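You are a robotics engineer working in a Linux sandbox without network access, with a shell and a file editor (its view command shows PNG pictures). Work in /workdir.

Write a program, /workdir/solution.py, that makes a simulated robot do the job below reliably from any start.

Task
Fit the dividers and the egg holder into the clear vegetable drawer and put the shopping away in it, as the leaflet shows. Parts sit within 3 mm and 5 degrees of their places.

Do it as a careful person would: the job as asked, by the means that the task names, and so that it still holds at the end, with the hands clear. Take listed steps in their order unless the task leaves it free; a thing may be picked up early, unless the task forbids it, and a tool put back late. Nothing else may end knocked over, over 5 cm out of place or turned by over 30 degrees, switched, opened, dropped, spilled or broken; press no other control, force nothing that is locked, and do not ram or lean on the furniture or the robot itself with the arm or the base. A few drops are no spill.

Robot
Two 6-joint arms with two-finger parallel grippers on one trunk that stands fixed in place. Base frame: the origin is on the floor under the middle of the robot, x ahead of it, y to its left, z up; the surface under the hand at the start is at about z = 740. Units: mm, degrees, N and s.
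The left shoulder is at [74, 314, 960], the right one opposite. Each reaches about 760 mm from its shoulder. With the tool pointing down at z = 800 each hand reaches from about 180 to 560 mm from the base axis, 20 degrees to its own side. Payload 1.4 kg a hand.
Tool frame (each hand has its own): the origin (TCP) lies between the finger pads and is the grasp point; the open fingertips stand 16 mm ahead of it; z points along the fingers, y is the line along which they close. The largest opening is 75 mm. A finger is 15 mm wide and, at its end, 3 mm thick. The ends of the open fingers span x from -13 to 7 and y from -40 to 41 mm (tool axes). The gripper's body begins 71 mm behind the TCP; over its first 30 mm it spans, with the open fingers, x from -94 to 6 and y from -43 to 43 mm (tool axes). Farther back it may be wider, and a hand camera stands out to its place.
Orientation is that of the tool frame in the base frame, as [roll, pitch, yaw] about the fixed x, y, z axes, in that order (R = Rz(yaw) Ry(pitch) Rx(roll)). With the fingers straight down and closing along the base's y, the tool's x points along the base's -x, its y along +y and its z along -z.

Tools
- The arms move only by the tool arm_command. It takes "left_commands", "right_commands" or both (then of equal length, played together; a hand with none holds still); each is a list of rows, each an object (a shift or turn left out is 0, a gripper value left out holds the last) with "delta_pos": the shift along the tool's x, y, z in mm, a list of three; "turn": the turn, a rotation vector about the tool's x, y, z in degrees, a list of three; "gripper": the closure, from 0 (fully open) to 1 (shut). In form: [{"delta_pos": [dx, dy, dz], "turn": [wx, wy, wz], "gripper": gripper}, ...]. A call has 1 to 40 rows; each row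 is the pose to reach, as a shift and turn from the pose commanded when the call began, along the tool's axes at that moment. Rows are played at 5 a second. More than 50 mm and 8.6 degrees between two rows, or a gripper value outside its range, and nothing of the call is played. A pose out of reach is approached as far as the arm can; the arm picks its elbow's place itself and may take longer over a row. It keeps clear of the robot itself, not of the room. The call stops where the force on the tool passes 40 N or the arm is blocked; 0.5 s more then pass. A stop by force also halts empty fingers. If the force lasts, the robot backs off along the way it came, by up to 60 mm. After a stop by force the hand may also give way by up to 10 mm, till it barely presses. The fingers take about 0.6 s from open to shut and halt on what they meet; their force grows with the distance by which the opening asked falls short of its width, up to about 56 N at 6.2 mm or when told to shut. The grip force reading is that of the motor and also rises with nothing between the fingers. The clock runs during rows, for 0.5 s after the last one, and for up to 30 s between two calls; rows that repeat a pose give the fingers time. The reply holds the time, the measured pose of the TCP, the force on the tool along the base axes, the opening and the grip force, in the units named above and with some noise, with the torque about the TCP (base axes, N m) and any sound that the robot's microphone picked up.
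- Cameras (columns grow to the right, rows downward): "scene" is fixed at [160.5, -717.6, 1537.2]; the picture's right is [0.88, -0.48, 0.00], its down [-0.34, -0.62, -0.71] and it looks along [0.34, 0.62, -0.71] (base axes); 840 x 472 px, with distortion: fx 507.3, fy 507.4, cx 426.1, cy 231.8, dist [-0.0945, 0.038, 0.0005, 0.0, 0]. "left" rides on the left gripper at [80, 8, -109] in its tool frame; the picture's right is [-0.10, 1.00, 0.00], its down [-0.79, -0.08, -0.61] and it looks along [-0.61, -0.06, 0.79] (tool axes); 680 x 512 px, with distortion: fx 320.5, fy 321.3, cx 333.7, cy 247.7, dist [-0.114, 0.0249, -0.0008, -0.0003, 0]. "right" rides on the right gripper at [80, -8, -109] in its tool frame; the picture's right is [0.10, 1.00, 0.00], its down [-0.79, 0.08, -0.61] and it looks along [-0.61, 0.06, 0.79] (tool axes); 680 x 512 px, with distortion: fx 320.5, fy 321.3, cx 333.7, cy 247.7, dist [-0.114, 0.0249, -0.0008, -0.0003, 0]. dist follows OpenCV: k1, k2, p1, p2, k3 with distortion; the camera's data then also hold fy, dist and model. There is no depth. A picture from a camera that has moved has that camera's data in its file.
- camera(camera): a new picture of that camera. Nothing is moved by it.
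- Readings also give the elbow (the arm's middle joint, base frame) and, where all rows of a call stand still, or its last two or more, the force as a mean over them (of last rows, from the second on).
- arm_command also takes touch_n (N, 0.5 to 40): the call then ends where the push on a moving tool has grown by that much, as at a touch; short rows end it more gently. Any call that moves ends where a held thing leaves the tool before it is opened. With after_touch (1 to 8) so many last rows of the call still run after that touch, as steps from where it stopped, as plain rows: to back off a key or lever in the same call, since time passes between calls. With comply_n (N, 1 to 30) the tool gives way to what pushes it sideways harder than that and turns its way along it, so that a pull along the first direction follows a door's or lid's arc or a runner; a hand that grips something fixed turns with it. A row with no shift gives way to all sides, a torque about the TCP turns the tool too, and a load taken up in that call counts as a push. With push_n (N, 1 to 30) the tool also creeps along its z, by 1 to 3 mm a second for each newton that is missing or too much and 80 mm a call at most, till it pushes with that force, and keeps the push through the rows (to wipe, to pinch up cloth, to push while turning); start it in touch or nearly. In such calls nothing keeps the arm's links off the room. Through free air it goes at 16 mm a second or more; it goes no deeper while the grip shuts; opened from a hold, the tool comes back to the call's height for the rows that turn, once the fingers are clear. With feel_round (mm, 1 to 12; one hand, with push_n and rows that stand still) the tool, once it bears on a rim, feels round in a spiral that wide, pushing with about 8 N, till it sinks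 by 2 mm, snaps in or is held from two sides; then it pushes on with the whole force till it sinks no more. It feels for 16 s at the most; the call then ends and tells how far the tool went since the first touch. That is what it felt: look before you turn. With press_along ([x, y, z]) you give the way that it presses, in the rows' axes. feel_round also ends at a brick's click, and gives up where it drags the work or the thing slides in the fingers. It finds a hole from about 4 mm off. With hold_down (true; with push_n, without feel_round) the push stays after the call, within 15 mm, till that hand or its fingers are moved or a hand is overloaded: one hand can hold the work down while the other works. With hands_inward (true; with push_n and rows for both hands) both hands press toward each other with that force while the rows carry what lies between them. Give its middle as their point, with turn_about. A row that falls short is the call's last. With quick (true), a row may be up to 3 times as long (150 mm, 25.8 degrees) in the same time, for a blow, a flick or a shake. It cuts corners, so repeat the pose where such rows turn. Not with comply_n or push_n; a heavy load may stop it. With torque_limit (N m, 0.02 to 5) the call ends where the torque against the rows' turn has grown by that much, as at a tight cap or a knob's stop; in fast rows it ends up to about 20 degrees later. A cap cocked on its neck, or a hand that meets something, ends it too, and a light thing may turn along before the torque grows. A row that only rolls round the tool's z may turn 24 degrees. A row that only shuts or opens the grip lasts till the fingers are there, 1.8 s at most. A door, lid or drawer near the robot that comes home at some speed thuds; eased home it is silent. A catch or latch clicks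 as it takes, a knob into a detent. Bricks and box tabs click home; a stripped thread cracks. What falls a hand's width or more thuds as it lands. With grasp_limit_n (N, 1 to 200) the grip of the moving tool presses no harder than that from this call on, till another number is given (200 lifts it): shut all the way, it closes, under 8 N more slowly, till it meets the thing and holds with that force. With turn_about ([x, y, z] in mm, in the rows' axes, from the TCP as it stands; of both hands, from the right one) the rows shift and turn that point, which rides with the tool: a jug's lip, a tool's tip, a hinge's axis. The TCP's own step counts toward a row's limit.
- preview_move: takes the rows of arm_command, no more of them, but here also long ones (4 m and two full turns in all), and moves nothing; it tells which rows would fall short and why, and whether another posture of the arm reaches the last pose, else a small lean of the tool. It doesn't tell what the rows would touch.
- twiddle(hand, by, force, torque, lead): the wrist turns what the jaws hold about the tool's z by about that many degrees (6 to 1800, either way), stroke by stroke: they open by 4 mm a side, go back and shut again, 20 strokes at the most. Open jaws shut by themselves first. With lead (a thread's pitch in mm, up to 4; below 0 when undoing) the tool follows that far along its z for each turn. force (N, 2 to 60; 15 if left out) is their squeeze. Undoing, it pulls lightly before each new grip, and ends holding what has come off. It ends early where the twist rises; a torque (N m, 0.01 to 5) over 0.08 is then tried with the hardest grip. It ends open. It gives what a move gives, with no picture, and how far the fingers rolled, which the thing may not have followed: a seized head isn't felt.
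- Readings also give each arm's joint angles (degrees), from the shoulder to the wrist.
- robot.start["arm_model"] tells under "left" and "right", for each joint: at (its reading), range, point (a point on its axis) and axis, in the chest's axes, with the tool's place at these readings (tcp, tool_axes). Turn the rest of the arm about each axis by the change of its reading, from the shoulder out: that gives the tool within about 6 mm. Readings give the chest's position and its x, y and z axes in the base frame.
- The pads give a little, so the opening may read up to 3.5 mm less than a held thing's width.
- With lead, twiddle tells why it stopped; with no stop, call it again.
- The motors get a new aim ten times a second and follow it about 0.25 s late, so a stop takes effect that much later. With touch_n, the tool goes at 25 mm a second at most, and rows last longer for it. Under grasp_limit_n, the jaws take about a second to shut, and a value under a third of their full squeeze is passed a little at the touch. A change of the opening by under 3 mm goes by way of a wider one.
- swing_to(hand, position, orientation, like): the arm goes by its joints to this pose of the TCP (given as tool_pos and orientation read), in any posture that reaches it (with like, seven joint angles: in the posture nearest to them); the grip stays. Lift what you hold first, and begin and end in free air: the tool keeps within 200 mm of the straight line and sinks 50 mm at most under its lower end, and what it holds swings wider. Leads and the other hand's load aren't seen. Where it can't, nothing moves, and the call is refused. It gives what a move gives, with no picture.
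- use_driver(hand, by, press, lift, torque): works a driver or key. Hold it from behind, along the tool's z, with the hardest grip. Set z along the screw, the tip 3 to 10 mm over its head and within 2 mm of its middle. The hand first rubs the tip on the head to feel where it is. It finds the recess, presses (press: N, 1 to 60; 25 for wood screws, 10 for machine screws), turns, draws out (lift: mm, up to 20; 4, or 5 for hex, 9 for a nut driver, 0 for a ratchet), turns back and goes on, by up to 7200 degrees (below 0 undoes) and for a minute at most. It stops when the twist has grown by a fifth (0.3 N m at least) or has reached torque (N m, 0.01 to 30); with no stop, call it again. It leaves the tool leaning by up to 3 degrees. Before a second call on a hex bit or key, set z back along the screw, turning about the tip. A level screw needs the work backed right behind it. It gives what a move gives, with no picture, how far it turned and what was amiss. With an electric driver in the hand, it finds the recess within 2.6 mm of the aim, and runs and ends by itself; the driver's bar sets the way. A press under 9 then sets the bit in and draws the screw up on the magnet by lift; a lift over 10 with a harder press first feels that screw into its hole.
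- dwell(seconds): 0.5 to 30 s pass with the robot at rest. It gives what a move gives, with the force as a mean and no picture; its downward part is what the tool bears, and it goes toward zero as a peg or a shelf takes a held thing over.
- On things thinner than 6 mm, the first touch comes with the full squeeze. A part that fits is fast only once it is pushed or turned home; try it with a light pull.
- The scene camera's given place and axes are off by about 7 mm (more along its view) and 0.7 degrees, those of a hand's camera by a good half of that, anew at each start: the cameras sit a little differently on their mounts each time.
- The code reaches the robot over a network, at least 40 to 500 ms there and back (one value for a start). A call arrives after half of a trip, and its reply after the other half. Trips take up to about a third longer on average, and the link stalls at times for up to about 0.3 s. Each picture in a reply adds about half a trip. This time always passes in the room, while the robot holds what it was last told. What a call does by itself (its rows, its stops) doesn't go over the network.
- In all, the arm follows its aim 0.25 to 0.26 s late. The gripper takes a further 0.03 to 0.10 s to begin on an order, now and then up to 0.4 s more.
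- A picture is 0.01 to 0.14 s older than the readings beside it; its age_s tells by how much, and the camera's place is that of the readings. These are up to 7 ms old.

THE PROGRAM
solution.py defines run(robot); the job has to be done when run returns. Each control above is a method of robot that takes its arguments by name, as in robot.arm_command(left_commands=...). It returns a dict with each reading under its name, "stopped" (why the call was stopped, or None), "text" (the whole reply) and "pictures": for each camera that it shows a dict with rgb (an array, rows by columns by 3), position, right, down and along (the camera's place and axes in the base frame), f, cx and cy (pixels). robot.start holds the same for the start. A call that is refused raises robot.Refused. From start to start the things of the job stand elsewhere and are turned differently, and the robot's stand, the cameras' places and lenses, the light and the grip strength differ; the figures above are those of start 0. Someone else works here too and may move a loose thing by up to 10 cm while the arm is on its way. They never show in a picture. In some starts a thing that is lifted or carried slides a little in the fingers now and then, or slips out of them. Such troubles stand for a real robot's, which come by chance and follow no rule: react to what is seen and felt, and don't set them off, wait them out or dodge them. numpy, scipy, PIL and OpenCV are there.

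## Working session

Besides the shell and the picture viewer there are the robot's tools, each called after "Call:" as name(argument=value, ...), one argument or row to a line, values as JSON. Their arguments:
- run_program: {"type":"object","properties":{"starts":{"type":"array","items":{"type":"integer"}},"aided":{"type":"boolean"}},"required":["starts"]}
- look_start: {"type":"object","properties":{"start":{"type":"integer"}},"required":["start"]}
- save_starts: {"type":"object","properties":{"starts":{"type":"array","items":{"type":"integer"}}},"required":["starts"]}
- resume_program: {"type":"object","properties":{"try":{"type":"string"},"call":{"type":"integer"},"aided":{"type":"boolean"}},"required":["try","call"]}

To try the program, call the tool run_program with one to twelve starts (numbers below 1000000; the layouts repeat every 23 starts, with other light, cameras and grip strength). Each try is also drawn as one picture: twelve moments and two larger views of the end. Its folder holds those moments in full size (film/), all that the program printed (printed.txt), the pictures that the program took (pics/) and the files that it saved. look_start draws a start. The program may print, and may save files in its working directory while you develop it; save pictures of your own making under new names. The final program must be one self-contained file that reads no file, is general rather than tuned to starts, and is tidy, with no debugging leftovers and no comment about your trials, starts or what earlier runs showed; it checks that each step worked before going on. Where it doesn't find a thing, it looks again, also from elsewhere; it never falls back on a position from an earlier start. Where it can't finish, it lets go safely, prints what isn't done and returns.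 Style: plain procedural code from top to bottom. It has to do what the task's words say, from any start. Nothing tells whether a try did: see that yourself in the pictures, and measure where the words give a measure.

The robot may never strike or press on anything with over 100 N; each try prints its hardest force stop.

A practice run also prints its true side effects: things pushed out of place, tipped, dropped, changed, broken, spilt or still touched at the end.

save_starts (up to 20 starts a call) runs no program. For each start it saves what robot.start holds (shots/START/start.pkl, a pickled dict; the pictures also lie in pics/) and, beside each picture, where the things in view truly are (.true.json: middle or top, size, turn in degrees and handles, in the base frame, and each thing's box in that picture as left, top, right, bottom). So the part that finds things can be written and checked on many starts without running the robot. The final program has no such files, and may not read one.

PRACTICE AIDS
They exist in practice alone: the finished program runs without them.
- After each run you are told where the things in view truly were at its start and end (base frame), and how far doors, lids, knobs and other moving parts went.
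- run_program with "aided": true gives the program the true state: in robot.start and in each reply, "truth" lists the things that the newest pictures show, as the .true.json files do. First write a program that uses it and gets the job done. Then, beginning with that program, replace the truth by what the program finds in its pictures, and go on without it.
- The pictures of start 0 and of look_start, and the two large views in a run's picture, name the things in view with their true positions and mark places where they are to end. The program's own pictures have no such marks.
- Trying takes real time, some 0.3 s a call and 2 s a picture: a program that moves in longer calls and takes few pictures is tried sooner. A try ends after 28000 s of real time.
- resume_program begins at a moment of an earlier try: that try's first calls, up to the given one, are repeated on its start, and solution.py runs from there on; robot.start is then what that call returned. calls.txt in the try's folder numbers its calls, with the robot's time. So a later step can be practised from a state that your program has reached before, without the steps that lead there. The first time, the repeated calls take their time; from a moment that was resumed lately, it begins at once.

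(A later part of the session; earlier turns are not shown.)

```bash
cd /workdir; cat dev/src/50_plan.py
```

```text
# ---------------------------------------------------------------- planning

def grip_style(spots, depths, leans, force, mass, zone=None):
    """spots: where the fingers may close on it (x, z), how wide it is there, and the cost of that.
    depths: how far ahead of the tool's origin they may touch it. leans: of the closing line.
    zone: how far from its middle, and between which heights, it may be pinched if it is hard to reach."""
    return dict(spots=np.array(spots, float), depths=depths, leans=leans, force=force, mass=mass, zone=zone)


GRIPS = {
    'long divider': grip_style([(x, 60, 4, (x / 40) ** 2) for x in span(-120, 120, 10)], [0, 4], [0], 200, 0.1),
    'short divider': grip_style([(x, 59, 4, (x / 12) ** 2) for x in span(-24, 24, 8)], [0, 5, 10], [0], 200, 0.02),
    'cross divider': grip_style([(x, 58, 4, (x / 20) ** 2) for x in span(-45, 45, 15)], [0, 5], [0], 200, 0.04),
    'egg holder': grip_style([(x, 42, 3.4, (x / 8) ** 2) for x in (0, -7, 7)], [0, 4, 8], [0], 200, 0.03, (14, 38, 46)),
    'egg': grip_style([(0, 25, 43, 0), (-3, 30, 43, 4), (-7, 35, 43, 14)], [2, 6, 9], span(-18, 18, 6), 10, 0.06, (0, 22, 31)),
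    'mandarin': grip_style([(0, 21, 52, 0), (0, 26, 52, 0.5), (0, 29, 52, 3)], [2, 8], span(-14, 14, 7), 6, 0.08, (0, 17, 27)),
    'rice cake': grip_style([(x, 21, 50, (x / 12) ** 2) for x in (0, -12, 12)], [2, 6, 10], [0], 6, 0.22, (48, 15, 24)),
    'radish': grip_style([(x, 25, 52, ((x - 3) / 12) ** 2) for x in (3, -9, 15)], [2, 6, 10], [0, -12, 12], 20, 0.3, (60, 22, 28)),
    'bottle': grip_style([(0, 42, 38.4, 0), (0, 47, 38.4, 1)], [2, 6, 10], [0], 15, 0.08, (0, 25, 47)),
}


def turns_of(name):
    """The turns about its z that leave a thing looking the same, as a column of poses."""
    return spin(Z, np.arange(0, 360, THINGS[name]['kind']['period'] or 10.0))[:, None]


def grasps_of(name):
    """Ways to hold a thing: tool poses in its frame, by turn and style, with each style's width and cost."""
    grip, period = GRIPS[sort_of(name)], THINGS[name]['kind']['period']
    spot, depth, lean, tilt, turn = grid(range(len(grip['spots'])), grip['depths'], grip['leans'], span(-45, 70, 5),
                                         [0, 180] if period == 360 else [0])
    x, z, width, cost = grip['spots'][spot.astype(int)].T
    styles = shift(x, 0, z) @ spin(Z, turn) @ spin(X, lean) @ spin(-Y, tilt) @ DOWN @ shift(2, 0, -depth)
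    cost = cost + (depth / 7) ** 2 + (lean / 14) ** 2 + ((tilt - 10) / 40) ** 2
    aloft = shift(0, 0, 2 * TABLE_Z)
    solids = THINGS[name]['kind']['solids']
    itself = aloft @ shift(*solids[:, :3].T), solids
    for across in np.unique(width):
        shut, ajar = (clearance(aloft @ styles[width == across], hand_balls(across + gap), itself) for gap in (2, 14))
        cost[width == across] += np.where(shut > 0.5, tight(ajar), np.inf)
    able = np.isfinite(cost)
    return turns_of(name) @ styles[able], width[able], cost[able]


def obstacles(*leave_out):
    return room_solids([name for name in shaped_things() if name not in leave_out and THINGS[name]['parent'] not in ARMS])


def clearance(poses, balls, solids, enough=12.0):
    """For each pose of a set of balls: how far they stay from the table and the solids."""
    if len(poses) > 1 and len(poses) * balls.shape[-2] > 60000:
        halves = zip(np.array_split(poses, 2), np.array_split(balls, 2) if balls.ndim == 3 else [balls] * 2)
        return np.concatenate([clearance(*half, solids, enough) for half in halves])
    points = carry(poses, balls[..., :3])
    radii = np.broadcast_to(balls[..., 3], points.shape[:2])
    least = np.minimum((points[..., 2] - radii).min(1) - TABLE_Z, enough)
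    owner, points, radii = np.indices(radii.shape)[0].ravel(), points.reshape(-1, 3), radii.ravel()
    order = np.argsort(points[:, 2] - radii)
    owner, points, radii = owner[order], points[order], radii[order]
    lowest, middle, half = points[:, 2] - radii, (points.max(0) + points.min(0)) / 2, np.ptp(points, axis=0) / 2
    for pose, row in zip(*solids):
        extent = abs(pose[:3, :3]) @ row[3:6] + enough
        if (abs(pose[:3, 3] - middle) < half + extent + radii.max()).all():
            near = np.flatnonzero(abs(points[:np.searchsorted(lowest, pose[2, 3] + extent[2]), 0] - pose[0, 3])
                                  < extent[0] + radii.max())
            near = near[abs(points[near, 1] - pose[1, 3]) < extent[1] + radii[near]]
            np.minimum.at(least, owner[near], solid_distance(row, (points[near] - pose[:3, 3]) @ pose[:3, :3]) - radii[near])
    return least


def thing_balls(name, spacing=6):
    edges = THINGS[name]['kind']['edges']
    cells = np.unique(edges[:, :3] // spacing, axis=0, return_index=True)[1]
    return np.c_[edges[cells, :3], np.zeros(len(cells))]


def tight(room):
    """The cost of having only so many millimetres, or degrees of a joint, to spare."""
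    return np.where(room > 0.3, 14 * np.exp(-np.maximum(room, 0) / 1.6), np.inf)


def cramped(room):
    """The same, but it keeps on growing where there is no room."""
    return 14 * np.exp(-np.maximum(room, 0) / 1.6) - 9 * np.minimum(room, 0)


def near_edge(points):
    """Which points lie outside that part of the table on which things were seen to stand."""
    return FILTER['table'].find_simplex(points[..., :2]) < 0


def finger_way(tool):
    """The way up that slides the open fingers along what is between them."""
    closing = tool[..., :3, 1]
    return unit(Z - closing[..., 2:] * closing)


def level_above(name, pose):
    """The height at which a thing's underside is clear of all that is near this pose."""
    poses, rows = obstacles(name, 'leaflet')
    near = solid_distance(rows, carry(inverse(poses), pose[None, :3, 3])[:, 0]) < THINGS[name]['kind']['size'] + 70
    return max((poses[near, 2, 3] + rows[near, 5]).max(initial=0) + 8, pose[2, 3] + 45)


def hand_cost(hand, tools, openings, solids, lift, limit):
    """What it costs to have the hand at each pose and to lift it from there; infinite from the limit on."""
    cost = np.full(len(tools), np.inf)
    able = np.flatnonzero(joint_room(backward(hand, tools)) > -8)
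    room = [joint_room(joints_for(hand, moved(tools[able], up * Z))) for up in (0, lift[able, None])]
    cost[able] = tight(np.minimum(*room) / 1.5)
    for opening in np.unique(openings):
        balls = hand_balls(opening)
        for some in (balls[::7], balls):
            able = np.flatnonzero((cost < limit) & (openings == opening))
            if len(able):
                extra = tight(clearance(tools[able], some, solids))
                cost[able] += extra if some is balls else np.where(cost[able] + extra < limit[able], 0, np.inf)
    return np.where(cost < limit, cost, np.inf)


def plan_release(name, hand, held, widths, costs, goals, limit):
    """The cheapest goal, turn and style in which to let go of a thing, as their numbers, with the cost."""
    releases = where(goals['parent']) @ goals['releases']
    before = goals['costs'][:, None, None] + np.zeros((len(held), 1)) + costs
    order, around, best = np.argsort(before, None), obstacles(name), None
    level = level_above(name, where(goals['parent']) @ goals['rests'][0])
    for start in range(0, len(order), 4000):
        some = order[start:start + 4000]
        some = some[before.flat[some] < limit]
        if len(some) == 0:
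            break
        goal, turn, style = np.unravel_index(some, before.shape)
        total = before.flat[some] + hand_cost(hand, releases[goal] @ held[turn, style], widths[style] + 4, around,
                                              level - releases[goal, 2, 3], limit - before.flat[some])
        k = np.argmin(total)
        if total[k] < limit:
            limit, best = total[k], (goal[k], turn[k], style[k])
    return best, limit


def plan_move(name, goals, limit):
    """The cheapest way for either hand to take a thing to one of the goals, or None."""
    held, widths, costs = grasps_of(name)
    pose, plan = where(name), None
    tools = (pose @ held).reshape(-1, 4, 4)
    lift = np.full(len(tools), level_above(name, pose) - pose[2, 3])
    for hand in sorted(ARMS, key=lambda hand: norm(SHOULDER[hand] - pose[:3, 3])):
        picks = hand_cost(hand, tools, np.tile(widths + 8, len(held)), obstacles(name), lift,
                          np.tile(limit - costs, len(held))).reshape(held.shape[:2])
        best, limit = plan_release(name, hand, held, widths, picks.min(0) + costs, goals, limit)
        if best:
            style = best[2]
            plan = dict(hand=hand, grasp=held[np.argmin(picks[:, style]), style], width=widths[style], cost=limit)
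            DEBUG(plan.update(best=best, held=held[best[1:]], parts=(costs[style], picks[:, style].min(), goals['costs'][best[0]])))
    return plan


def least_cost(name, goals):
    """What putting a thing at one of the goals would cost if it could be taken in any way."""
    limit, grasps = 40, grasps_of(name)
    for hand in ARMS:
        limit = plan_release(name, hand, *grasps, goals, limit)[1]
    return limit


def plan_pinch(name, hand):
    """Searches, by ever finer random tries, for a way to pinch a thing that is hard to reach."""
    grip, pose, solids = GRIPS[sort_of(name)], where(name), obstacles()
    (aside, lowest, highest), width, leans = grip['zone'], grip['spots'][0, 2], 1.6 * max(grip['leans'])
    lengthy = bool(THINGS[name]['kind']['period'])
    opening = min(width + 10 + 15 * lengthy, FULL_OPEN)
    low, high = np.array([[-180, -leans, -10, -aside, lowest, -8, 0], [180, leans, 70, aside, highest, 9, 24]])
    tries = RANDOM.uniform(low, high, (6000, 7))
    for scatter in 0.07 * 0.7 ** np.arange(10):
        turn, lean, tilt, x, z, near, depth = tries.T
        grasps = shift(x, 0, z) @ spin(Z, turn) @ spin(X, lean) @ spin(-Y, tilt) @ DOWN @ shift(-near, 0, -depth)
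        beyond = np.array([near - FINGER_NEAR, depth - FINGER[-1, 0]])
        off_pad = norm(np.maximum(beyond, 0).T) + np.minimum(beyond.max(0), 0)
        askew = lengthy * abs((turn + 90) % 180 - 90)
        unsafe = 4 * np.exp(off_pad / 3.5) + (askew / 15) ** 2 + (x / 22) ** 2
        cost = unsafe + (lean / 16) ** 2 + cramped(joint_room(joints_for(hand, pose @ grasps)) / 1.2)
        some = np.argsort(cost)[:500]
        tools = pose @ grasps[some]
        cost = cost[some] + cramped(np.min([clearance(moved(tools, up * finger_way(tools)), hand_balls(opening), solids)
                                            for up in (0, 30)], 0))
        best = some[np.argsort(cost)[:30]]
        plan = dict(hand=hand, grasp=grasps[best[0]], width=width, opening=opening, cost=cost.min(), askew=askew[best[0]])
        DEBUG(plan.update(values=tries[best[0]], off_pad=off_pad[best[0]], parts=[unsafe[best[0]]]))
        drawn = tries[RANDOM.choice(best, 700)] + RANDOM.normal(size=(700, 7)) * (high - low) * scatter * (0.4, 1, 1, 1, 2, 2, 2)
        tries = np.vstack([tries[best], np.c_[drawn[:, 0], drawn.clip(low, high)[:, 1:]]])
    return plan


def plan_slide(name, hand):
    """Where the hand should slide the thing that it pinches, to have it nearer and turned lengthwise."""
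    tool, held, period = where(hand), relative(name, hand), THINGS[name]['kind']['period']
    inward = np.degrees(np.arctan2(*(SHOULDER[hand] - tool[:3, 3])[1::-1]))
    aside, length, turn = grid(span(-75, 75, 15), span(20, 160, 20), span(-45, 45, 15) if period else [0])
    offsets, cost = length[:, None] * spin(Z, inward + aside)[:, :3, 0], abs(turn) / 30
    for share in span(0.125, 1, 0.125):
        tools = moved(spin(Z, share * turn) @ moved(tool, -tool[:3, 3]), tool[:3, 3] + share * offsets + 4 * Z)
        room = np.minimum(clearance(tools, hand_balls(ARMS[hand]['opening'] + 8), obstacles(name)),
                          clearance(moved(tools @ held, 6 * Z), thing_balls(name), obstacles(name)))
        cost = cost + cramped(room - 2) + cramped(joint_room(joints_for(hand, tools)) + 4)
    ends = tools @ held
    radial = (ends[:, :3, 3] - SHOULDER[hand]) * (1, 1, 0)
    crosswise = bool(period) * abs((unit(radial) * ends[:, :3, 1]).sum(1))
    return tools[np.argmin(cost + norm(radial) / 10 + 8 * crosswise + 20 * near_edge(ends[:, :3, 3]))]


def raised(hand, tool, offset):
    """The tool's pose shifted; where the arm is too short for that, it is also tipped a little outward."""
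    outward = unit((tool[:3, 3] - SHOULDER[hand]) * (1, 1, 0))
    tools = moved(spin(np.cross(outward, Z), span(0, 16, 1)) @ moved(tool, -tool[:3, 3]), tool[:3, 3] + offset)
    return tools[np.argmax(joint_room(joints_for(hand, tools)) > 0.8)]


def best_opening(name, tool, width, least):
    """The opening that leaves the fingers as much room outside as inside."""
    gaps = span(least, min(FULL_OPEN - width, 24), 1.5)
    room = np.array([clearance(tool[None], hand_balls(width + gap)[:-len(BODY_BALLS)], obstacles(name))[0] for gap in gaps])
    return width + gaps[np.argmax(np.minimum(room + 1, gaps / 2) + gaps / 100)]


def robot_balls(hand, q=None):
    """A whole arm and its hand as balls in the base frame, for one posture or a stack."""
    q = ARMS[hand]['joints'] if q is None else q
    balls = hand_balls(ARMS[hand]['opening'])
    balls = np.vstack([balls[:-len(BODY_BALLS):8] + (0, 0, 0, 4), BODY_BALLS[:-12:2] + (0, 0, 0, 3), BODY_BALLS[-12:]])
    held = ARMS[hand]['holds']
    if held:
        carried = thing_balls(held)[::2]
        balls = np.vstack([balls, np.c_[carry(inverse(where(hand)) @ where(held), carried[:, :3]), carried[:, 3] + 2]])
    points = carry(true_tool(hand, q), balls[:, :3])
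    return np.concatenate([np.concatenate([points, np.broadcast_to(balls[:, 3:], points.shape[:-1] + (1,))], -1),
                           arm_balls(hand, q)], -2)


def free_room(hand, q, others):
    """For a stack of postures: the room to the table, the things and other balls (the other arm)."""
    balls = robot_balls(hand, q)
    room = clearance(np.tile(np.eye(4), (len(q), 1, 1)), balls, obstacles(), 40)
    for other in others[::2]:
        room = np.minimum(room, (norm(balls[..., :3] - other[:3]) - balls[..., 3]).min(1) - other[3] - 15)
    return room


def between(hand, start, end, step):
    """Joint angles after start up to end, with the tool moving at most step mm and step / 5 degrees."""
    tools = forward(hand, np.linspace(start, end, 11))
    six = to_six(inverse(tools[:-1]) @ tools[1:])
    longest = 10 * max(norm(six[:, :3]).max(), 5 * norm(six[:, 3:]).max())
    return np.linspace(start, end, int(longest / step) + 2)[1:]


def ways_up(hand, q):
    """The posture itself and postures above it, some drawn toward the shoulder."""
    tool = true_tool(hand, q)
    inward = unit((SHOULDER[hand] - tool[:3, 3]) * (1, 1, 0))
    up, back = grid([40, 90, 150, 220], [0, 40, 100, 180])
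    raised = joints_for(hand, moved(tool, up[:, None] * Z + back[:, None] * inward))
    return np.vstack([q, raised[joint_room(raised) > 2]])


def route(hand, end):
    """Joint angles to pass on a short free way to a posture; None where there is none."""
    start, others = ARMS[hand]['joints'], robot_balls(OTHER[hand])
    ends = true_tool(hand, np.array([start, end]))[:, :3, 3]
    at_ends = free_room(hand, np.array([start, end]), others)
    checked = {}

    def shortfall(a, b):
        if (key := (a.tobytes(), b.tobytes())) not in checked:
            q = between(hand, a, b, 15)
            wanted = (np.minimum(at_ends, 10) - 2 + 0.25 * norm(true_tool(hand, q)[:, None, :3, 3] - ends)).min(1)
            checked[key] = (np.minimum(wanted, 25) - free_room(hand, q, others)).max()
        return checked[key]

    paths = [np.array([start, a, b, end]) for a in ways_up(hand, start) for b in ways_up(hand, end)]
    paths.sort(key=lambda path: norm(np.diff(path, axis=0) * (1, 1, 1, 0.5, 0.3, 0.2)).sum())
    for slack in (0, 6):
        for path in paths:
            if all(shortfall(path[k], path[k + 1]) <= slack for k in (0, 2, 1)):
                return path[1:]
    return None


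def viewpoint(hand, point, distance, others, turn=0.0, face=None):
    """A posture from which the hand's camera sees a point from about that far, or None.
    turn: how far to the side of the line from the shoulder it should look.
    face: the normal of a plate that it should not see edge on."""
    radial = np.degrees(np.arctan2(*(point - SHOULDER[hand])[1::-1]))
    far, steep, aside = grid(distance * np.array([0.85, 1, 1.2, 1.45, 1.8]), span(6, 62, 8), span(-75, 75, 15))
    camera = (inverse(where(hand)) @ where(hand + ' camera'))[:3, 3]
    eyes = point - far[:, None] * pointing(radial + aside, steep)[:, :3, 2]
    q = joints_for(hand, moved(pointing(radial + aside, steep - 17) @ shift(*-camera), eyes))
    cost = 8 * abs(np.log(far / distance)) + ((steep - 28) / 20) ** 2 + ((aside - turn) / 40) ** 2 + tight(joint_room(q) / 3 - 1)
    if face is not None:
        cost += 20 * np.maximum(0.55 - abs(unit(eyes - point) @ face), 0)
    best = np.argsort(cost)[:250]
    best = best[np.isfinite(cost[best])]
    if len(best) == 0:
        return None
    sight = unit(eyes[best] - point)
    blocked = clearance(np.eye(4)[None].repeat(len(best), 0), np.concatenate(
        [point + sight[:, None] * span(45, 150, 3)[:, None], np.zeros((len(best), 36, 1))], -1), obstacles()) < 0
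    cost = cost[best] + 3 * blocked + tight(free_room(hand, q[best], others) / 3 - 6)
    return q[best[np.argmin(cost)]] if np.isfinite(cost.min()) else None
```

```bash
cd /workdir; cat dev/src/40_vision.py
```

```text
# ---------------------------------------------------------------- seeing

RANDOM = np.random.default_rng(0)


def project(view, points):
    """Pixels of points given in the camera's frame; those that it can't see land far outside."""
    lens = view['lens']
    k1, k2, p1, p2, k3 = lens['dist']
    depth = np.maximum(points[..., 2], 1e-3)
    x, y = points[..., 0] / depth, points[..., 1] / depth
    seen = (x * x + y * y < 3.5) & (depth > 15)
    x, y = np.where(seen, x, -2.5), np.where(seen, y, -2.5)
    r = x * x + y * y
    bulge = 1 + r * (k1 + r * (k2 + r * k3))
    column = lens['f'] * (x * bulge + 2 * p1 * x * y + p2 * (r + 2 * x * x)) + lens['cx']
    row = lens['fy'] * (y * bulge + p1 * (r + 2 * y * y) + 2 * p2 * x * y) + lens['cy']
    return np.where(seen[..., None], np.stack([column, row], -1), -999.0)


def pixel(image, at):
    """Nearest pixels; outside the picture, those of its border."""
    height, width = image.shape[:2]
    row, column = np.clip(at[..., 1] + 0.5, 0, height - 1).astype(int), np.clip(at[..., 0] + 0.5, 0, width - 1).astype(int)
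    return image.reshape(height * width, *image.shape[2:]).take(row * width + column, 0)


def colour_match(colours, which, shade=0.0):
    """How well colours fit their ranges, from 0 to 1; shade allows them to be that much darker."""
    ranges = COLOUR_RANGE[np.asarray(which, int)] - np.float32([[shade, 0], [0, 0], [0, 0]])
    excess = np.maximum(np.maximum(ranges[..., 0] - colours, colours - ranges[..., 1]), 0) / COLOUR_SOFT
    return np.exp(-0.5 * norm(excess) ** 2)


def mask_robot(view):
    """Marks the border of the picture and the pixels that the robot may cover."""
    mask = np.zeros(view['colour'].shape[:2], np.uint8)
    cv2.rectangle(mask, (0, 0), (mask.shape[1] - 1, mask.shape[0] - 1), 1, 5)
    to_camera = inverse(where(view['camera']))
    for hand, arm in ARMS.items():
        balls = hand_balls(arm['opening'])
        points = carry(to_camera @ where(hand), balls[:, :3])
        for finger in np.split(points[:2 * len(FINGER_POINTS)], 2):
            for low, high in ((-15, 17), (-33, -13), (-70, -29)):
                at = project(view, finger[(FINGER_POINTS[:, 2] > low) & (FINGER_POINTS[:, 2] < high)])
                if (at > -999).all():
                    hull = cv2.convexHull(at.round().astype(np.int32))
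                    cv2.fillConvexPoly(mask, hull, 1)
                    cv2.polylines(mask, [hull], True, 1, int(2 + 5 * view['lens']['f'] / norm(finger[0])))
        links = arm_balls(hand, arm['joints'])
        points = np.vstack([points[-len(BODY_BALLS):], carry(to_camera, links[:, :3])])
        for at, point, radius in zip(project(view, points), points, np.r_[BODY_BALLS[:, 3], links[:, 3]]):
            if at[0] > -999 and point[2] > 2 * radius:
                cv2.circle(mask, tuple(at.astype(int).tolist()), int((radius + 4) * view['lens']['f'] / point[2]), 1, -1)
    view['masked'] = mask > 0


def make_view(camera, picture):
    """Prepares a picture: its colours relative to the table's wood, and what the robot hides."""
    if camera in ARMS:
        take_reading(camera, picture_pose(picture) @ inverse(THINGS[camera + ' camera']['base']))
    rgb = cv2.GaussianBlur(picture['rgb'].astype(np.float32), (0, 0), 0.8) + 6
    red, green, blue = np.moveaxis(np.log(rgb), -1, 0)
    colour = np.dstack([(red + green + blue) / 3, red - blue, green - (red + blue) / 2])
    view = dict(camera=camera + ' camera', lens={key: picture[key] for key in ('f', 'fy', 'cx', 'cy', 'dist')}, colour=colour,
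                arms=postures(), pose=where(camera + ' camera'))
    mask_robot(view)
    table = np.stack(grid(span(240, 820, 8), span(-720, 650, 8), [TABLE_Z]), -1)
    at = project(view, carry(inverse(where(view['camera'])), table))
    at = at[~pixel(view['masked'], at)]
    sample = pixel(colour, at)
    at = at[(abs(sample[:, 1] - 0.65) < 0.3) & (abs(sample[:, 2] - 0.03) < 0.09)]
    eye = THINGS[view['camera']]
    if len(at) > 30:
        eye['wood'] = np.median(pixel(colour, at), 0), np.median(pixel(rgb, at), 0)
    wood_colour, wood_rgb = eye.get('wood', (np.float32([4.1, 0.6, 0.03]), np.float32([80, 62, 45])))
    view.update(colour=(colour - wood_colour).astype(np.float16), light=(2000 * rgb / wood_rgb).astype(np.uint16))
    DEBUG(view.update(picture=picture) if '__OFFLINE__' in globals() else None)
    return view


def postures():
    return {hand: (arm['joints'], arm['opening']) for hand, arm in ARMS.items()}


def return_to(arms):
    """Sets the filter's arms to postures that they once had."""
    for hand, (q, opening) in arms.items():
        advance_arm(hand, q)
        ARMS[hand]['opening'] = opening


def outline(view, kind, poses):
    """Outline samples of a kind at a stack of poses in the camera's frame.

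    Returns for each sample: its pose's number, its edge, the outward way in the thing's frame,
    the pixel, the outward way in the picture, and pixels per mm."""
    edges = kind['edges']
    eyes = inverse(poses)[:, :3, 3]
    first = eyes @ edges[:, 3:6].T - (edges[:, :3] * edges[:, 3:6]).sum(1)
    second = eyes @ edges[:, 6:9].T - (edges[:, :3] * edges[:, 6:9]).sum(1)
    which, k = np.nonzero((first * second < 0) & ((first > 0) | (edges[:, 10] == 0)))
    edges = edges[k]
    outward = unit(edges[:, 3:6] * abs(second[which, k, None]) + edges[:, 6:9] * abs(first[which, k, None]))
    edges[:, :3] += edges[:, 11:12] * outward
    axes = poses[which, :3, :3]
    point = np.einsum('nij,nj->ni', axes, edges[:, :3]) + poses[which, :3, 3]
    way = np.einsum('nij,nj->ni', axes, outward)
    at = project(view, point)
    tangent = unit(project(view, point + 0.2 * unit(np.cross(point, way))) - at)
    normal = np.c_[tangent[:, 1], -tangent[:, 0]]
    scale = ((project(view, point + 0.2 * way) - at) * normal).sum(1) / 0.2
    return which, edges, outward, at, normal, scale


def room_solids(names, known=None):
    """The solids of these things: for each the pose of its middle in the base frame, and its row."""
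    poses, rows = [np.zeros((0, 4, 4))], [np.zeros((0, 8))]
    for name in names:
        solids = THINGS[name]['kind']['solids']
        poses.append(locate(name, known)[0] @ shift(*solids[:, :3].T))
        rows.append(solids)
    return np.concatenate(poses), np.concatenate(rows)


def hidden(points, eye, solids):
    """Which of the points have a solid between them and the eye."""
    poses, rows = solids
    to_solid = inverse(poses)
    start = carry(to_solid, points)
    way = carry(to_solid, eye[None]) - start + 1e-9
    ends = np.stack([(sign * (rows[:, None, 3:6] + 0.5) - start) / way for sign in (-1, 1)])
    enter, leave = np.maximum(ends.min(0).max(-1), 1.5 / norm(way)), np.minimum(ends.max(0).min(-1), 1)
    s, k = np.nonzero(enter < leave)
    share = enter[s, k] + (leave - enter)[s, k] * np.array([[0.25], [0.5], [0.75]])
    inside = solid_distance(rows[s], start[s, k] + share[..., None] * way[s, k]).min(0) < 0.5
    return np.isin(np.arange(len(points)), k[inside])


def edge_candidates(view, at, normal, colours, reach, masked):
    """The likeliest edges along each sample's normal: their offsets (pixels) and weights."""
    steps = np.arange(-reach - 3, reach + 4)
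    line = at[:, None] + steps[:, None] * normal[:, None]
    profile = 0
    for aside in (-1.5, 0, 1.5):
        spots = (line + aside * normal[:, None, ::-1] * (1, -1)).astype(np.float32)
        profile = profile + cv2.remap(view['light'], spots[..., 0], spots[..., 1], cv2.INTER_LINEAR,
                                      borderMode=cv2.BORDER_REPLICATE).astype(np.float32)
    slope = norm(profile[:, 4:-2] - profile[:, 2:-4])
    before, middle, after = slope[:, :-2], slope[:, 1:-1], slope[:, 2:]
    offset = steps[4:-4] + np.clip((before - after) / (2 * (before - 2 * middle + after) - 1e-9), -0.5, 0.5)
    lit, shaded = (colour_match(pixel(view['colour'], line), colours[:, None], shade) for shade in (0, 1.1))
    match = 0.15 * lit + 0.85 * shaded
    inner, outer = np.maximum(match[:, 1:-7], match[:, 2:-6]), match[:, 7:-1]
    contrast = middle / norm(profile[:, 4:-4])
    weight = contrast ** 2 / (contrast ** 2 + 0.04 ** 2) * inner * (1 - 0.25 * outer)
    weight *= (middle > before) & (middle >= after) & ~(masked & pixel(view['masked'], line[:, 4:-4]))
    best = np.argsort(-weight, 1)[:, :4]
    return np.take_along_axis(offset, best, 1), np.take_along_axis(weight, best, 1)


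def fit_outline(view, kind, camera, pose, solids, mean, cov):
    """Fits a kind's outline to a picture, given a prior on the shift and turn from its pose.

    Returns None where too little of it is in sight."""
    start = pose @ from_six(mean)
    _, edges, outward, at, normal, scale = outline(view, kind, (inverse(camera) @ start)[None])
    masked = kind is not KINDS['fingers']
    keep = np.flatnonzero(~pixel(view['masked'], at) if masked else at[:, 0] > 0)
    cells = np.c_[at[keep] // 5, normal[keep] > 0]
    keep = keep[np.unique(cells, axis=0, return_index=True)[1]]
    keep = keep[~hidden(carry(start, edges[keep, :3]), camera[:3, 3], solids)]
    if len(keep) < 8:
        return None
    edges, outward, at, normal, scale = (a[keep] for a in (edges, outward, at, normal, scale))
    rate = scale[:, None] * np.c_[outward, np.radians(np.cross(edges[:, :3], outward))]
    spread = np.percentile(np.sqrt(((rate @ cov) * rate).sum(1).clip(0)), 90)
    offset, weight = edge_candidates(view, at, normal, edges[:, 9], int(np.clip(2.5 * spread + 5, 6, 60)), masked)
    noise = np.hypot(0.5, kind['rough'] * scale)
    values, vectors = np.linalg.eigh(cov)
    root = vectors * np.sqrt(values.clip(0))
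    white = rate @ root

    def closeness(guess, blur):
        miss = (offset - (guess @ white.T)[..., None]) / np.hypot(noise, blur)[:, None]
        return weight * np.exp(-0.5 * miss ** 2)

    def merit(guess, blur):
        return np.log(closeness(guess, blur).max(-1) + 0.2).sum(-1) - (guess ** 2).sum(-1)

    guesses, width = np.zeros((1, 6)), 1.3
    while spread * width > 1.5:
        drawn = guesses[RANDOM.integers(len(guesses), size=400)] + RANDOM.normal(size=(400, 6)) * width
        drawn, width = np.vstack([guesses, drawn]), width / 2
        guesses = drawn[np.argsort(-merit(drawn, spread * width * 0.7))[:12]]
    for blur in (1.5, 1.0, 0.7, 0.5, 0.3, 0, 0):
        close = closeness(guesses, blur)
        share = close / (close.sum(-1, keepdims=True) + 0.08) / (noise ** 2 + blur ** 2)[:, None] / 3
        normal_matrix = np.einsum('gn,ni,nj->gij', share.sum(-1), white, white) + np.eye(6)
        guesses = np.linalg.solve(normal_matrix, ((share * offset).sum(-1) @ white)[..., None])[..., 0]
    best = np.argmax(merit(guesses, 0))
    information = rate.T @ (share[best].sum(-1)[:, None] * rate)
    return dict(count=len(keep), support=closeness(guesses[best], 1.0).max(-1).mean(), surprise=norm(guesses[best]),
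                change=root @ guesses[best], information=information,
                pull=rate.T @ (share[best] * offset).sum(-1) + information @ mean,
                DEBUG=(edges, outward, at, normal, scale, offset, close[best], rate))


def shaped_things():
    return [name for name, thing in THINGS.items() if thing['kind'] and thing['kind'] is not KINDS['fingers']
            and not thing.get('lost')]


def solids_around(name, known=None):
    return room_solids([other for other in shaped_things() if other != name and 'fingers' not in name], known)


def fit_all(view):
    """Updates the filter with the outline of each thing that should be in sight; returns their fits."""
    hand = THINGS[view['camera']]['parent']
    edge_on = [name for name in RACK_PLACES if hand and ARMS[hand]['holds'] == name]
    names = sorted((name for name in shaped_things() if name not in edge_on + ['rack']),
                   key=lambda name: -THINGS[name]['kind']['size'])
    if hand and ARMS[hand]['opening'] > FULL_OPEN - 0.6:
        names.insert(0, hand + ' fingers')
    prior_mean, prior_cov = FILTER['mean'].copy(), FILTER['cov'].copy()
    for _ in range(3):
        mask_robot(view)
        known, fits = {}, {}
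        camera, camera_twist = locate(view['camera'], known)
        mean, cov = prior_mean.copy(), prior_cov.copy()
        for name in names:
            pose, twist = locate(name, known)
            kind = THINGS[name]['kind']
            change = np.linalg.solve(adjoint(pose), twist - camera_twist)
            expected, shared = change @ (mean - FILTER['mean']), cov @ change.T
            fit = fit_outline(view, kind, camera, pose, solids_around(name, known), expected, change @ shared)
            if fit is None:
                continue
            fits[name] = fit
            fit['good'] = fit['support'] > 0.42 and fit['surprise'] < 5
            if fit['good']:
                floor = np.diag(np.repeat([1, np.degrees(1 / kind['size'])], 3) ** 2) * (0.15 + kind['rough'] / 2) ** 2
                soften = inverse(np.eye(6) + fit['information'] @ floor)
                information, pull = soften @ fit['information'], soften @ fit['pull']
                gain = shared @ inverse(np.eye(6) + information @ change @ shared)
                mean = mean + gain @ (pull - information @ expected)
                cov = cov - gain @ information @ shared.T
        FILTER.update(mean=mean, cov=(cov + cov.T) / 2)
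        view['pose'] = where(view['camera'])
        if norm(to_six(inverse(camera) @ view['pose']) * (1, 1, 1, 4, 4, 4)) < 4:
            break
    return fits


def stray_of(name):
    """How far a thing may have slid in the fingers or been nudged, and along which axes."""
    parent, size = THINGS[name]['parent'], THINGS[name]['kind']['size']
    if parent in ARMS:
        return [5, 0.1, 6, 0.2, 10, 0.2], where(parent)
    if name in RACK_PLACES:
        return [0.3, 0, 3, 0, 120 / size, 0] if parent == 'drawer' else [2, 1, 3, 1, 120 / size, 0.3], where(name)
    if parent == 'egg holder':
        return [0.5, 0.5, 1.5, 10, 10, 0], where(name) @ shift(0, 0, 16)
    lean = 4 * (sort_of(name) in ('egg', 'mandarin'))
    return [5, 5, 1.0 * (parent is not None), lean, lean, 200 / size], where(name)


def has_strayed(view, name, fit):
    """Whether the picture shows a thing clearly better a little aside of where it is thought to be."""
    held = THINGS[name]['parent'] in ARMS
    enough, resting = 20 + 10 * held + 40 * (name == 'egg holder'), name in RACK_PLACES and not held
    if fit['count'] < enough or 'fingers' in name or (fit['good'] and fit['support'] > (0.5 if resting else 0.7)):
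        return False
    spread = spread_of(name, *stray_of(name))
    wider = fit_outline(view, THINGS[name]['kind'], view['pose'], where(name), solids_around(name), np.zeros(6),
                        spread @ spread.T + np.diag(doubt(name, view['camera']) ** 2))
    return bool(wider) and wider['support'] > max(0.55, fit['support'] + (0.12 if fit['surprise'] < 5 else -0.03))


def track(view, may_stray=True):
    """Takes a picture into the filter. Returns the fit of each thing that should be in sight."""
    now = postures()
    return_to(view['arms'])
    before = dict(mean=FILTER['mean'].copy(), cov=FILTER['cov'].copy())
    fits = fit_all(view)
    strays = [name for name, fit in fits.items() if may_stray and has_strayed(view, name, fit)]
    if strays:
        DEBUG('  strays', {name: round(fits[name]['support'], 2) for name in strays})
        FILTER.update(before)
        for name in strays:
            loosen(name, *stray_of(name))
        fits = fit_all(view)
    return_to(now)
    return fits


def edge_maps(view):
    """How much every second pixel looks like an edge (0 to 250), for eight ways of its normal."""
    if 'edge maps' not in view:
        light = cv2.GaussianBlur(view['light'].astype(np.float32), (0, 0), 1.0)
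        across, down = (cv2.Sobel(light, -1, *way) / 4 / norm(light)[..., None] for way in ((1, 0), (0, 1)))
        slopes = [(2500 * np.minimum(norm(across * np.cos(a) + down * np.sin(a)), 0.1)).astype(np.uint8)
                  for a in np.float32(np.arange(8) * np.pi / 8)]
        ridges = [cv2.dilate(cv2.subtract(slopes[k], slopes[k - 4]), np.ones((3, 3))) for k in range(8)]
        view['edge maps'] = np.dstack([cv2.GaussianBlur(ridge, (0, 0), 1.5)[::2, ::2] for ridge in ridges])
    return view['edge maps']


def colour_score(view, kind, poses):
    """For poses in the camera's frame: the summed match of the spots in sight, and their number."""
    at = project(view, carry(poses, kind['spots'][:, :3]))
    seen = ~pixel(view['masked'], at)
    return (colour_match(pixel(view['colour'], at), kind['spots'][:, 3]) * seen).sum(1), seen.sum(1)


def outline_score(view, kind, poses):
    """The same for the outline."""
    sparse = dict(edges=kind['edges'][np.random.default_rng(0).permutation(len(kind['edges']))[:450]])
    which, edges, _, at, normal, _ = outline(view, sparse, poses)
    seen = ~pixel(view['masked'], at)
    which, edges, at, normal = which[seen], edges[seen], at[seen], normal[seen]
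    way = np.round(np.arctan2(normal[:, 1], normal[:, 0]) * 8 / np.pi).astype(int) % 8
    score = pixel(edge_maps(view), at / 2)[np.arange(len(at)), way] / 250
    score *= colour_match(pixel(view['colour'], at - 4 * normal), edges[:, 9])
    return np.bincount(which, score, len(poses)), np.bincount(which, minlength=len(poses))


def pooled(scorer, views, kind, poses, slack):
    """A score's mean over all that the pictures show of each pose; slack favours what is well seen."""
    sums = np.zeros((2, len(poses)))
    for view in views:
        to_camera = inverse(view['pose'])
        middles = carry(to_camera, poses[:, :3, 3])
        margin = kind['size'] * view['lens']['f'] / norm(middles)[:, None]
        at = project(view, middles)
        near = ((at > -margin) & (at < view['masked'].shape[::-1] + margin)).all(1)
        near = np.flatnonzero(near & (norm(middles) < 1.9 * view['lens']['f'] + kind['size']))
        batch = 4000 if scorer is colour_score else 300
        for start in range(0, len(near), batch):
            some = near[start:start + batch]
            sums[:, some] += scorer(view, kind, to_camera @ poses[some])
    return sums[0] / (sums[1] + slack)


def on_table(x, y, yaw=0.0):
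    return shift(x, y, TABLE_Z) @ spin(Z, yaw)


def propose(views, kind, places, yaws, wanted):
    """The likeliest poses of a kind, well apart from each other, among these places and turns."""
    middle = dict(spots=kind['spots'][:1], size=0)
    places = places[pooled(colour_score, views, middle, places, 0.3) > 0.25]
    colour = np.array([pooled(colour_score, views, kind, places @ turn, 0.3 * len(kind['spots'])) for turn in spin(Z, yaws)])
    yaw, place = np.nonzero(colour > 0.4 * colour.max(initial=0))
    poses, colour = places[place] @ spin(Z, yaws)[yaw], colour[yaw, place]
    colour *= 1 - 0.8 * pooled(colour_score, views, dict(kind, spots=kind['around']), poses, 0.1)
    best = np.argsort(-colour)[:1500]
    poses, score = poses[best], pooled(outline_score, views, kind, poses[best], 25) * colour[best]
    chosen = []
    while len(chosen) < wanted and score.max(initial=0) > 0.02:
        chosen.append(poses[np.argmax(score)])
        score[norm(poses[:, :3, 3] - chosen[-1][:3, 3]) < 20] = 0
    return chosen


def confirm(views, kind, pose, solids):
    """How well the pictures bear out a kind at about this pose, from 0 to 1."""
    cov = np.diag(np.square([3, 3, 1.5, 0.4, 0.4, 3 if kind['period'] else 0.01]))
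    fits = [(view, fit_outline(view, kind, view['pose'], pose, solids, np.zeros(6), cov)) for view in views]
    fits = [(view, fit) for view, fit in fits if fit]
    if not fits:
        return 0.0
    support = sum(fit['support'] * fit['count'] for _, fit in fits) / (sum(fit['count'] for _, fit in fits) + 10)
    return support * np.sqrt(pooled(colour_score, [view for view, _ in fits], kind, pose[None], 0.1)[0])


def distance_to(solids, points):
    """Distance from each point to the nearest solid."""
    least = np.full(len(points), 999.0)
    for pose, row in zip(*solids):
        least = np.minimum(least, solid_distance(row, carry(inverse(pose), points)))
    return least


def free_places(leave_out=()):
    """Places all over the table on which no known thing stands."""
    places = on_table(*grid(span(215, 850, 5), span(-790, 660, 5)))
    solids = room_solids([name for name in shaped_things() if name not in leave_out])
    return places[distance_to(solids, places[:, :3, 3] + 8 * Z) > 12]


def find(names, views, places, yaws=None):
    """Looks for things of one kind at these places; returns the names of those that it found."""
    kind = KINDS[sort_of(names[0])]
    yaws = np.arange(0, kind['period'] or 1, 8.0) if yaws is None else np.array(yaws)
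    solids = room_solids([name for name in shaped_things() if name not in names])
    core = kind['solids'][:1, :3] + Z
    scored = [(confirm(views, kind, pose, solids), pose) for pose in propose(views, kind, places, yaws, len(names) + 4)]
    found = []
    DEBUG(names[0], ' '.join('%.2f(%d,%d,%d)' % (score, *pose[:2, 3], heading(pose)) for score, pose in scored))
    for score, pose in sorted(scored, key=lambda pair: -pair[0]):
        alike = [name for name in shaped_things() if THINGS[name]['kind'] is kind and (name in found or name not in names)]
        if score > 0.3 and len(found) < len(names) and distance_to(room_solids(alike), carry(pose, core))[0] > 12:
            found.append(names[len(found)])
            set_thing(found[-1], None, pose, [5, 5, 0.3, 0, 0, 4 if kind['period'] else 0])
    return found
```

```bash
cd /workdir; cat dev/src/30_filter.py dev/src/60_motion.py; cat dev/replay.py
```

```text
# ---------------------------------------------------------------- the filter
# Its state is the error of each arm's readings and a small shift and turn of each thing. A thing
# hangs on a parent (nothing, a hand or another thing); the cameras are things without a shape.

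FILTER = {}
THINGS = {}
ARMS = {}

# An arm's errors: joint offsets, sag per N m, and a part that changes with the posture.
OFFSET, SAG, PLAY = slice(0, 6), slice(6, 12), slice(12, 18)
PLAY_SD = np.array([0.07, 0.06, 0.06, 0.1, 0.1, 0.1])
ARM_SD = np.r_[0.8, 0.8, 0.8, 3, 3, 3, 0, 0.04, 0.07, 0.25, 0.3, 0, PLAY_SD]
USUAL_SAG = np.array([0, 0.06, 0, 0.55, 0.95, 0])
PLAY_REACH = 25.0
# How far friction keeps each motor behind its aim, and backlash each joint behind its motor.
FRICTION_LAG = np.array([0.15, 0.41, 0.29, 0.22, 0.21, 0.23])
BACKLASH = np.array([0.1, 0.04, 0.03, 0.01, 0.08, 0.05])


def add_state(sd):
    """Adds independent values to the state; returns where they are."""
    count = len(FILTER['mean'])
    FILTER['mean'] = np.r_[FILTER['mean'], np.zeros(len(sd))]
    FILTER['cov'] = np.pad(FILTER['cov'], (0, len(sd)))
    where = slice(count, count + len(sd))
    FILTER['cov'][where, where] = np.diag(np.square(sd))
    return where


def set_thing(name, parent, pose, sd):
    """Says anew where a thing is relative to its parent, and how surely (along its own axes)."""
    if name not in THINGS:
        THINGS[name] = dict(kind=KINDS.get(sort_of(name)), slot=add_state(np.zeros(6)))
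    thing = THINGS[name]
    thing.update(parent=parent, base=pose)
    FILTER['mean'][thing['slot']] = 0
    FILTER['cov'][thing['slot']] = 0
    FILTER['cov'][:, thing['slot']] = 0
    loosen(name, sd)


def spread_of(name, sd, frame=None):
    """Shifts and turns along a thing's own axes that equal the given ones along those of a frame."""
    spread = np.diag(np.array(sd, float))
    return spread if frame is None else np.linalg.solve(adjoint(where(name)), adjoint(frame) @ spread)


def loosen(name, sd, frame=None):
    """The thing may have moved by about so much, along its own axes or those of a frame."""
    slot, spread = THINGS[name]['slot'], spread_of(name, sd, frame)
    FILTER['cov'][slot, slot] += spread @ spread.T


def reading_error(hand, q):
    """How far the joints stand from their readings, and the torque that makes them sag."""
    errors = FILTER['mean'][ARMS[hand]['slot']]
    torque = gravity_torque(hand, q, ARMS[hand]['load'])
    kept = np.exp(-norm(q - ARMS[hand]['joints']) / PLAY_REACH)[..., None]
    return errors[OFFSET] + (USUAL_SAG + errors[SAG]) * torque + errors[PLAY] * kept, torque


def arm_base(hand):
    """Leads from where the arm is read to be to where its shoulder truly holds it."""
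    return where(hand + ' shoulder') @ shift(*-SHOULDER[hand])


def true_tool(hand, q):
    return arm_base(hand) @ forward(hand, q + reading_error(hand, q)[0])


def joints_for(hand, tool):
    """Joint readings at which the tool truly has this pose (or these poses)."""
    true = backward(hand, inverse(arm_base(hand)) @ tool)
    return true - reading_error(hand, true - FILTER['mean'][ARMS[hand]['slot']][OFFSET])[0]


def take_reading(hand, tool):
    """Notes the joint angles that a reading of the tool's pose stands for."""
    arm = ARMS[hand]
    q = backward(hand, tool)
    if np.isfinite(q).all():
        advance_arm(hand, q - BACKLASH * np.clip(np.nan_to_num(backward(hand, arm['aim']) - q) / FRICTION_LAG, -1, 1))


def advance_arm(hand, q):
    """Brings the filter to a new posture of the arm; what was known of the old one fades."""
    arm = ARMS[hand]
    kept = np.exp(-norm(q - arm['joints']) / PLAY_REACH)
    play = np.arange(arm['slot'].start, arm['slot'].stop)[PLAY]
    FILTER['mean'][play] *= kept
    FILTER['cov'][play] *= kept
    FILTER['cov'][:, play] *= kept
    FILTER['cov'][play, play] += (1 - kept ** 2) * PLAY_SD ** 2
    arm['joints'] = q


def locate(name, known=None):
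    """The pose of a hand or thing in the base frame, and its twist for each value of the state."""
    known = {} if known is None else known
    if name in known:
        return known[name]
    pose, twist = np.eye(4), np.zeros((6, len(FILTER['mean'])))
    if name in ARMS:
        q = ARMS[name]['joints']
        error, torque = reading_error(name, q)
        links, axes = arm_links(name, q + error)
        pose, twist = locate(name + ' shoulder', known)
        links, twist = pose @ shift(*-SHOULDER[name]) @ np.array(links), twist.copy()
        joints = np.stack([adjoint(link)[:, 3:] @ axis for link, axis in zip(links, axes)], 1)
        twist[:, ARMS[name]['slot']] = np.c_[joints, joints * torque, joints]
        pose = links[-1]
    elif name is not None:
        thing = THINGS[name]
        pose, twist = locate(thing['parent'], known)
        pose, twist = pose @ thing['base'] @ from_six(FILTER['mean'][thing['slot']]), twist.copy()
        twist[:, thing['slot']] += adjoint(pose)
    known[name] = pose, twist
    return known[name]


def where(name):
    return locate(name)[0]


def relative(name, parent):
    return inverse(where(parent)) @ where(name)


def doubt(name, other):
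    """Standard deviation of a thing's pose relative to another one, along its own axes."""
    pose, twist = locate(name)
    change = np.linalg.solve(adjoint(pose), twist - locate(other)[1])
    return np.sqrt(np.diag(change @ FILTER['cov'] @ change.T).clip(0))


def hang_on(name, parent):
    """From now on the thing moves with another parent; what is known of its place is kept."""
    (pose, twist), (parent_pose, parent_twist) = locate(name), locate(parent)
    thing = THINGS[name]
    change = np.eye(len(FILTER['mean']))
    change[thing['slot']] = np.linalg.solve(adjoint(pose), twist - parent_twist)
    FILTER['cov'] = change @ FILTER['cov'] @ change.T
    FILTER['mean'][thing['slot']] = 0
    thing.update(parent=parent, base=inverse(parent_pose) @ pose)


def unite(name, twin):
    """Two things are one and the same; the twin is forgotten."""
    (pose, twist), (twin_pose, twin_twist) = locate(name), locate(twin)
    change = np.linalg.solve(adjoint(pose), twist - twin_twist)
    shared = FILTER['cov'] @ change.T
    gain = shared @ inverse(change @ shared + np.diag(np.square([1, 1, 1, 0.3, 0.3, 0.3])))
    FILTER['mean'] += gain @ to_six(inverse(pose) @ twin_pose)
    FILTER['cov'] -= gain @ shared.T
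    del THINGS[twin]


def read_pose(reply, hand):
    pose = shift(*reply[hand + '_tool_pos'])
    pose[:3, :3] = Rotation.from_euler('xyz', reply[hand + '_orientation'], degrees=True).as_matrix()
    return pose


def picture_pose(picture):
    u, _, v = np.linalg.svd(np.array([picture['right'], picture['down'], picture['along']]).T)
    pose = shift(*picture['position'])
    pose[:3, :3] = u @ v
    return pose


def start_filter(start):
    THINGS.clear()
    FILTER.update(mean=np.zeros(0), cov=np.zeros((0, 0)))
    set_thing('scene camera', None, picture_pose(start['pictures']['scene']), [5, 5, 9, 0.5, 0.5, 0.5])
    set_thing('stand', None, shift(60, 0, 960) @ spin(Y, -0.6), [8, 5, 3, 0.3, 0.5, 0.3])
    for hand, side in SIDE.items():
        tool = read_pose(start, hand)
        q = backward(hand, tool)
        set_thing(hand + ' shoulder', 'stand', shift(0, 300 * side, 0), [3, 3, 2, 0.2, 0.2, 0])
        ARMS[hand] = dict(slot=add_state(ARM_SD), joints=q, aim=tool, droop=np.zeros(6),
                          opening=start[hand + '_grip_width'], holds=None, load=0.0)
        set_thing(hand + ' camera', hand, inverse(tool) @ picture_pose(start['pictures'][hand]), [3, 3, 5.5, 0.3, 0.3, 0.3])
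        set_thing(hand + ' fingers', hand, np.eye(4), np.zeros(6))
        THINGS[hand + ' fingers']['kind'] = KINDS['fingers']


# ---------------------------------------------------------------- moving

# Per joint: the turn over which friction builds up, its growth with the torque, how far the motor
# rests from its aim, and how far it gives way to each N m of a load.
FRICTION_RUN = np.array([0.2, 0.2, 0.95, 0.6, 0.18, 0.32])
FRICTION_PER_NM = np.array([0, 0.03, 0, 0, 0, 0])
USUAL_DROOP = np.array([0.02, -0.08, -0.06, 0.07, 0, 0.02])
SOFTNESS = np.array([0, 0.5, 0.9, 2.4, 2, 0])


class Setback(Exception):
    """A step did not work out."""


def note(reply):
    for hand, arm in ARMS.items():
        take_reading(hand, read_pose(reply, hand))
        arm['opening'] = reply[hand + '_grip_width']


def play(robot, hand, tools, gripper=None, **options):
    """Sends poses, as they are to be commanded, to one arm."""
    arm = ARMS[hand]
    rows = [dict(delta_pos=six[:3].tolist(), turn=six[3:].tolist()) for six in to_six(inverse(arm['aim']) @ tools)]
    if gripper is not None:
        rows = [dict(row, gripper=gripper) for row in rows]
    reply = robot.arm_command(**{hand + '_commands': rows}, **options)
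    arm['aim'] = tools[-1]
    DEBUG_PLAY(hand, tools, gripper, options, reply)
    if reply['stopped']:
        arm['aim'] = read_pose(reply, hand)
        note(reply)
        resync(robot, hand)
        raise Setback('the %s arm stopped: %s' % (hand, reply['stopped']))
    note(reply)


def aim_for(hand, q, run):
    """The motors' aim for a posture: it leads by what the load and, after a run, friction hold back."""
    arm = ARMS[hand]
    own, loaded = (gravity_torque(hand, q, load) for load in (0.0, arm['load']))
    friction = FRICTION_LAG + FRICTION_PER_NM * (own - 9.2) + BACKLASH
    aim = q + USUAL_DROOP + arm['droop'] - SOFTNESS * (loaded - own) + friction * np.tanh(run / FRICTION_RUN)
    return np.clip(aim, JOINT_LOW + (0, 0, 16, 0, 0, 0), JOINT_HIGH)


def follow(robot, hand, path, step, **options):
    """Moves through joint angles, with rows about a step (mm) apart."""
    rows, last, run = [backward(hand, ARMS[hand]['aim'])], ARMS[hand]['joints'], np.zeros(6)
    for q in path:
        run, last = np.where(run * (q - last) < 0, 0, run) + q - last, q
        rows.extend(between(hand, rows[-1], aim_for(hand, q, run), step))
    eased = [rows[-1] + share * (rows[-2] - rows[-1]) for share in (0.4, 0.1, 0)]
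    tools = forward(hand, np.array(rows[1:-1] + eased))
    for start in range(0, len(tools), 24):
        play(robot, hand, tools[start:start + 24], **options)
    DEBUG_MOVE(hand, path, step)


def travel(robot, hand, q):
    """Goes to a posture through free air."""
    path = route(hand, q) if joint_room(q) > -2 else None
    if path is None:
        raise Setback('no free way for the %s arm' % hand)
    ARMS[hand]['droop'] *= 0.5
    follow(robot, hand, path, 28 if ARMS[hand]['holds'] else 40)


def miss(hand, tool):
    """How far the hand is from a pose, in mm; a degree counts as two."""
    return norm(to_six(inverse(tool) @ where(hand)) * (1, 1, 1, 2, 2, 2))


def glide(robot, hand, tool, step=12.0, **options):
    """Moves the hand straight to a pose."""
    start = where(hand)
    six = to_six(inverse(start) @ tool)
    shares = np.linspace(0, 1, int(max(norm(six[:3]), 5 * norm(six[3:])) / step) + 2)[1:]
    path = joints_for(hand, start @ np.array([from_six(share * six) for share in shares]))
    if not np.isfinite(path[-1]).all():
        raise Setback('out of reach for the %s arm' % hand)
    follow(robot, hand, path[np.isfinite(path).all(1)], step + 10, **options)
    return path[-1]


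def settle(robot, hand, tool, tolerance, step=12.0):
    """Glides to a pose in free air and corrects till the readings agree with it."""
    for _ in range(3):
        q = glide(robot, hand, tool, step)
        off = miss(hand, tool)
        ARMS[hand]['droop'] += 0.7 * off ** 2 / (off ** 2 + 9) * np.clip(q - ARMS[hand]['joints'], -1, 1)
        if off < tolerance:
            break


def set_fingers(robot, hand, opening, force=200):
    """Opens or shuts the fingers and waits till they stand still."""
    for _ in range(4):
        before = ARMS[hand]['opening']
        play(robot, hand, np.array([ARMS[hand]['aim']] * 2), 1 - opening / FULL_OPEN, grasp_limit_n=force)
        if min(abs(ARMS[hand]['opening'] - before), abs(ARMS[hand]['opening'] - opening)) < 0.4:
            break


def resync(robot, hand):
    """After a stop the commanded pose is unknown; this sets it to where the arm stands."""
    arm = ARMS[hand]
    angles = Rotation.from_matrix(arm['aim'][:3, :3]).as_euler('xyz', degrees=True)
    try:
        note(robot.swing_to(hand=hand, position=arm['aim'][:3, 3].tolist(), orientation=angles.tolist(),
                            like=np.insert(arm['joints'], 2, 0).tolist()))
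    except robot.Refused:
        pass


def park(robot, hand):
    q = joints_for(hand, moved(pointing(70.0 * SIDE[hand], 15.0), (150, 560 * SIDE[hand], 1020)))
    if norm(q - ARMS[hand]['joints']) > 10:
        travel(robot, hand, q)


def take_view(robot, camera):
    reply = robot.camera(camera=camera)
    view = make_view(camera, reply['pictures'][camera])
    DEBUG_VIEW(view, reply)
    return view


def look(robot, camera):
    """Takes a new picture into the filter; returns the names of the things that it bears out.
    A thing that should be in plain sight and is not there is marked as lost."""
    view = take_view(robot, camera)
    fits = track(view)
    DEBUG_FITS(view, fits, [arm['holds'] for arm in ARMS.values()] + ['drawer'])
    seen = [name for name in shaped_things() if name in fits and fits[name]['good']]
    for name in shaped_things() if seen else ():
        if name in fits and fits[name]['support'] < 0.17 and fits[name]['count'] > 60 and THINGS[name]['parent'] is None:
            THINGS[name]['lost'] = name != 'leaflet'
            DEBUG('  GONE', name)
    return seen
exec(open('/workdir/dev/lib.py').read())
import re
def load_run(run):
    d=glob.glob('/workdir/runs/%s*'%run)[0]; L=pickle.load(open(d+'/log.pkl','rb'))
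    nums=sorted(int(os.path.basename(f).split('_')[0]) for f in glob.glob(d+'/pics/*.json'))
    L['dir']=d; L['nums']=nums[-len(L['views']):] if L['views'] else []
    return L
def set_state(s):
    THINGS.clear(); ARMS.clear()
    FILTER.update(table=Delaunay(s['table']) if s.get('table') is not None and s['table'].shape[1]==2 else None,mean=s['mean'].copy(),cov=s['cov'].astype(float))
    for h,a in s['arms'].items(): ARMS[h]={k:(v.copy() if hasattr(v,'copy') else v) for k,v in a.items()}
    for n,t in s['things'].items(): THINGS[n]=dict(t,kind=KINDS['fingers'] if 'fingers' in n else KINDS.get(sort_of(n)))
def get_view(L,k,state=True):
    v=L['views'][k]; cam=v['camera'].split()[0]
    if state: set_state(v['state'])
    f=glob.glob(L['dir']+'/pics/%03d_%s.*g'%(L['nums'][k],cam))[0]
    pic=dict(v['picture'],rgb=cv2.imread(f)[:,:,::-1].copy())
    view=make_view(cam,pic); view['number']=k
    return view
if __name__=='__main__' and len(sys.argv)>2 and sys.argv[0].endswith('replay.py'):
    L=load_run(sys.argv[1]); ims=[]
    for k in map(int,sys.argv[2].split(',')):
        view=get_view(L,k); fits=track(view); DEBUG_FITS(view,fits)
        im=draw(view,fits,1.0,'nomask' not in sys.argv); cv2.putText(im,'v%d'%k,(5,20),0,.7,(255,255,255),2); ims.append(im)
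    sheet(ims,int(sys.argv[3]) if len(sys.argv)>3 else 2)
```

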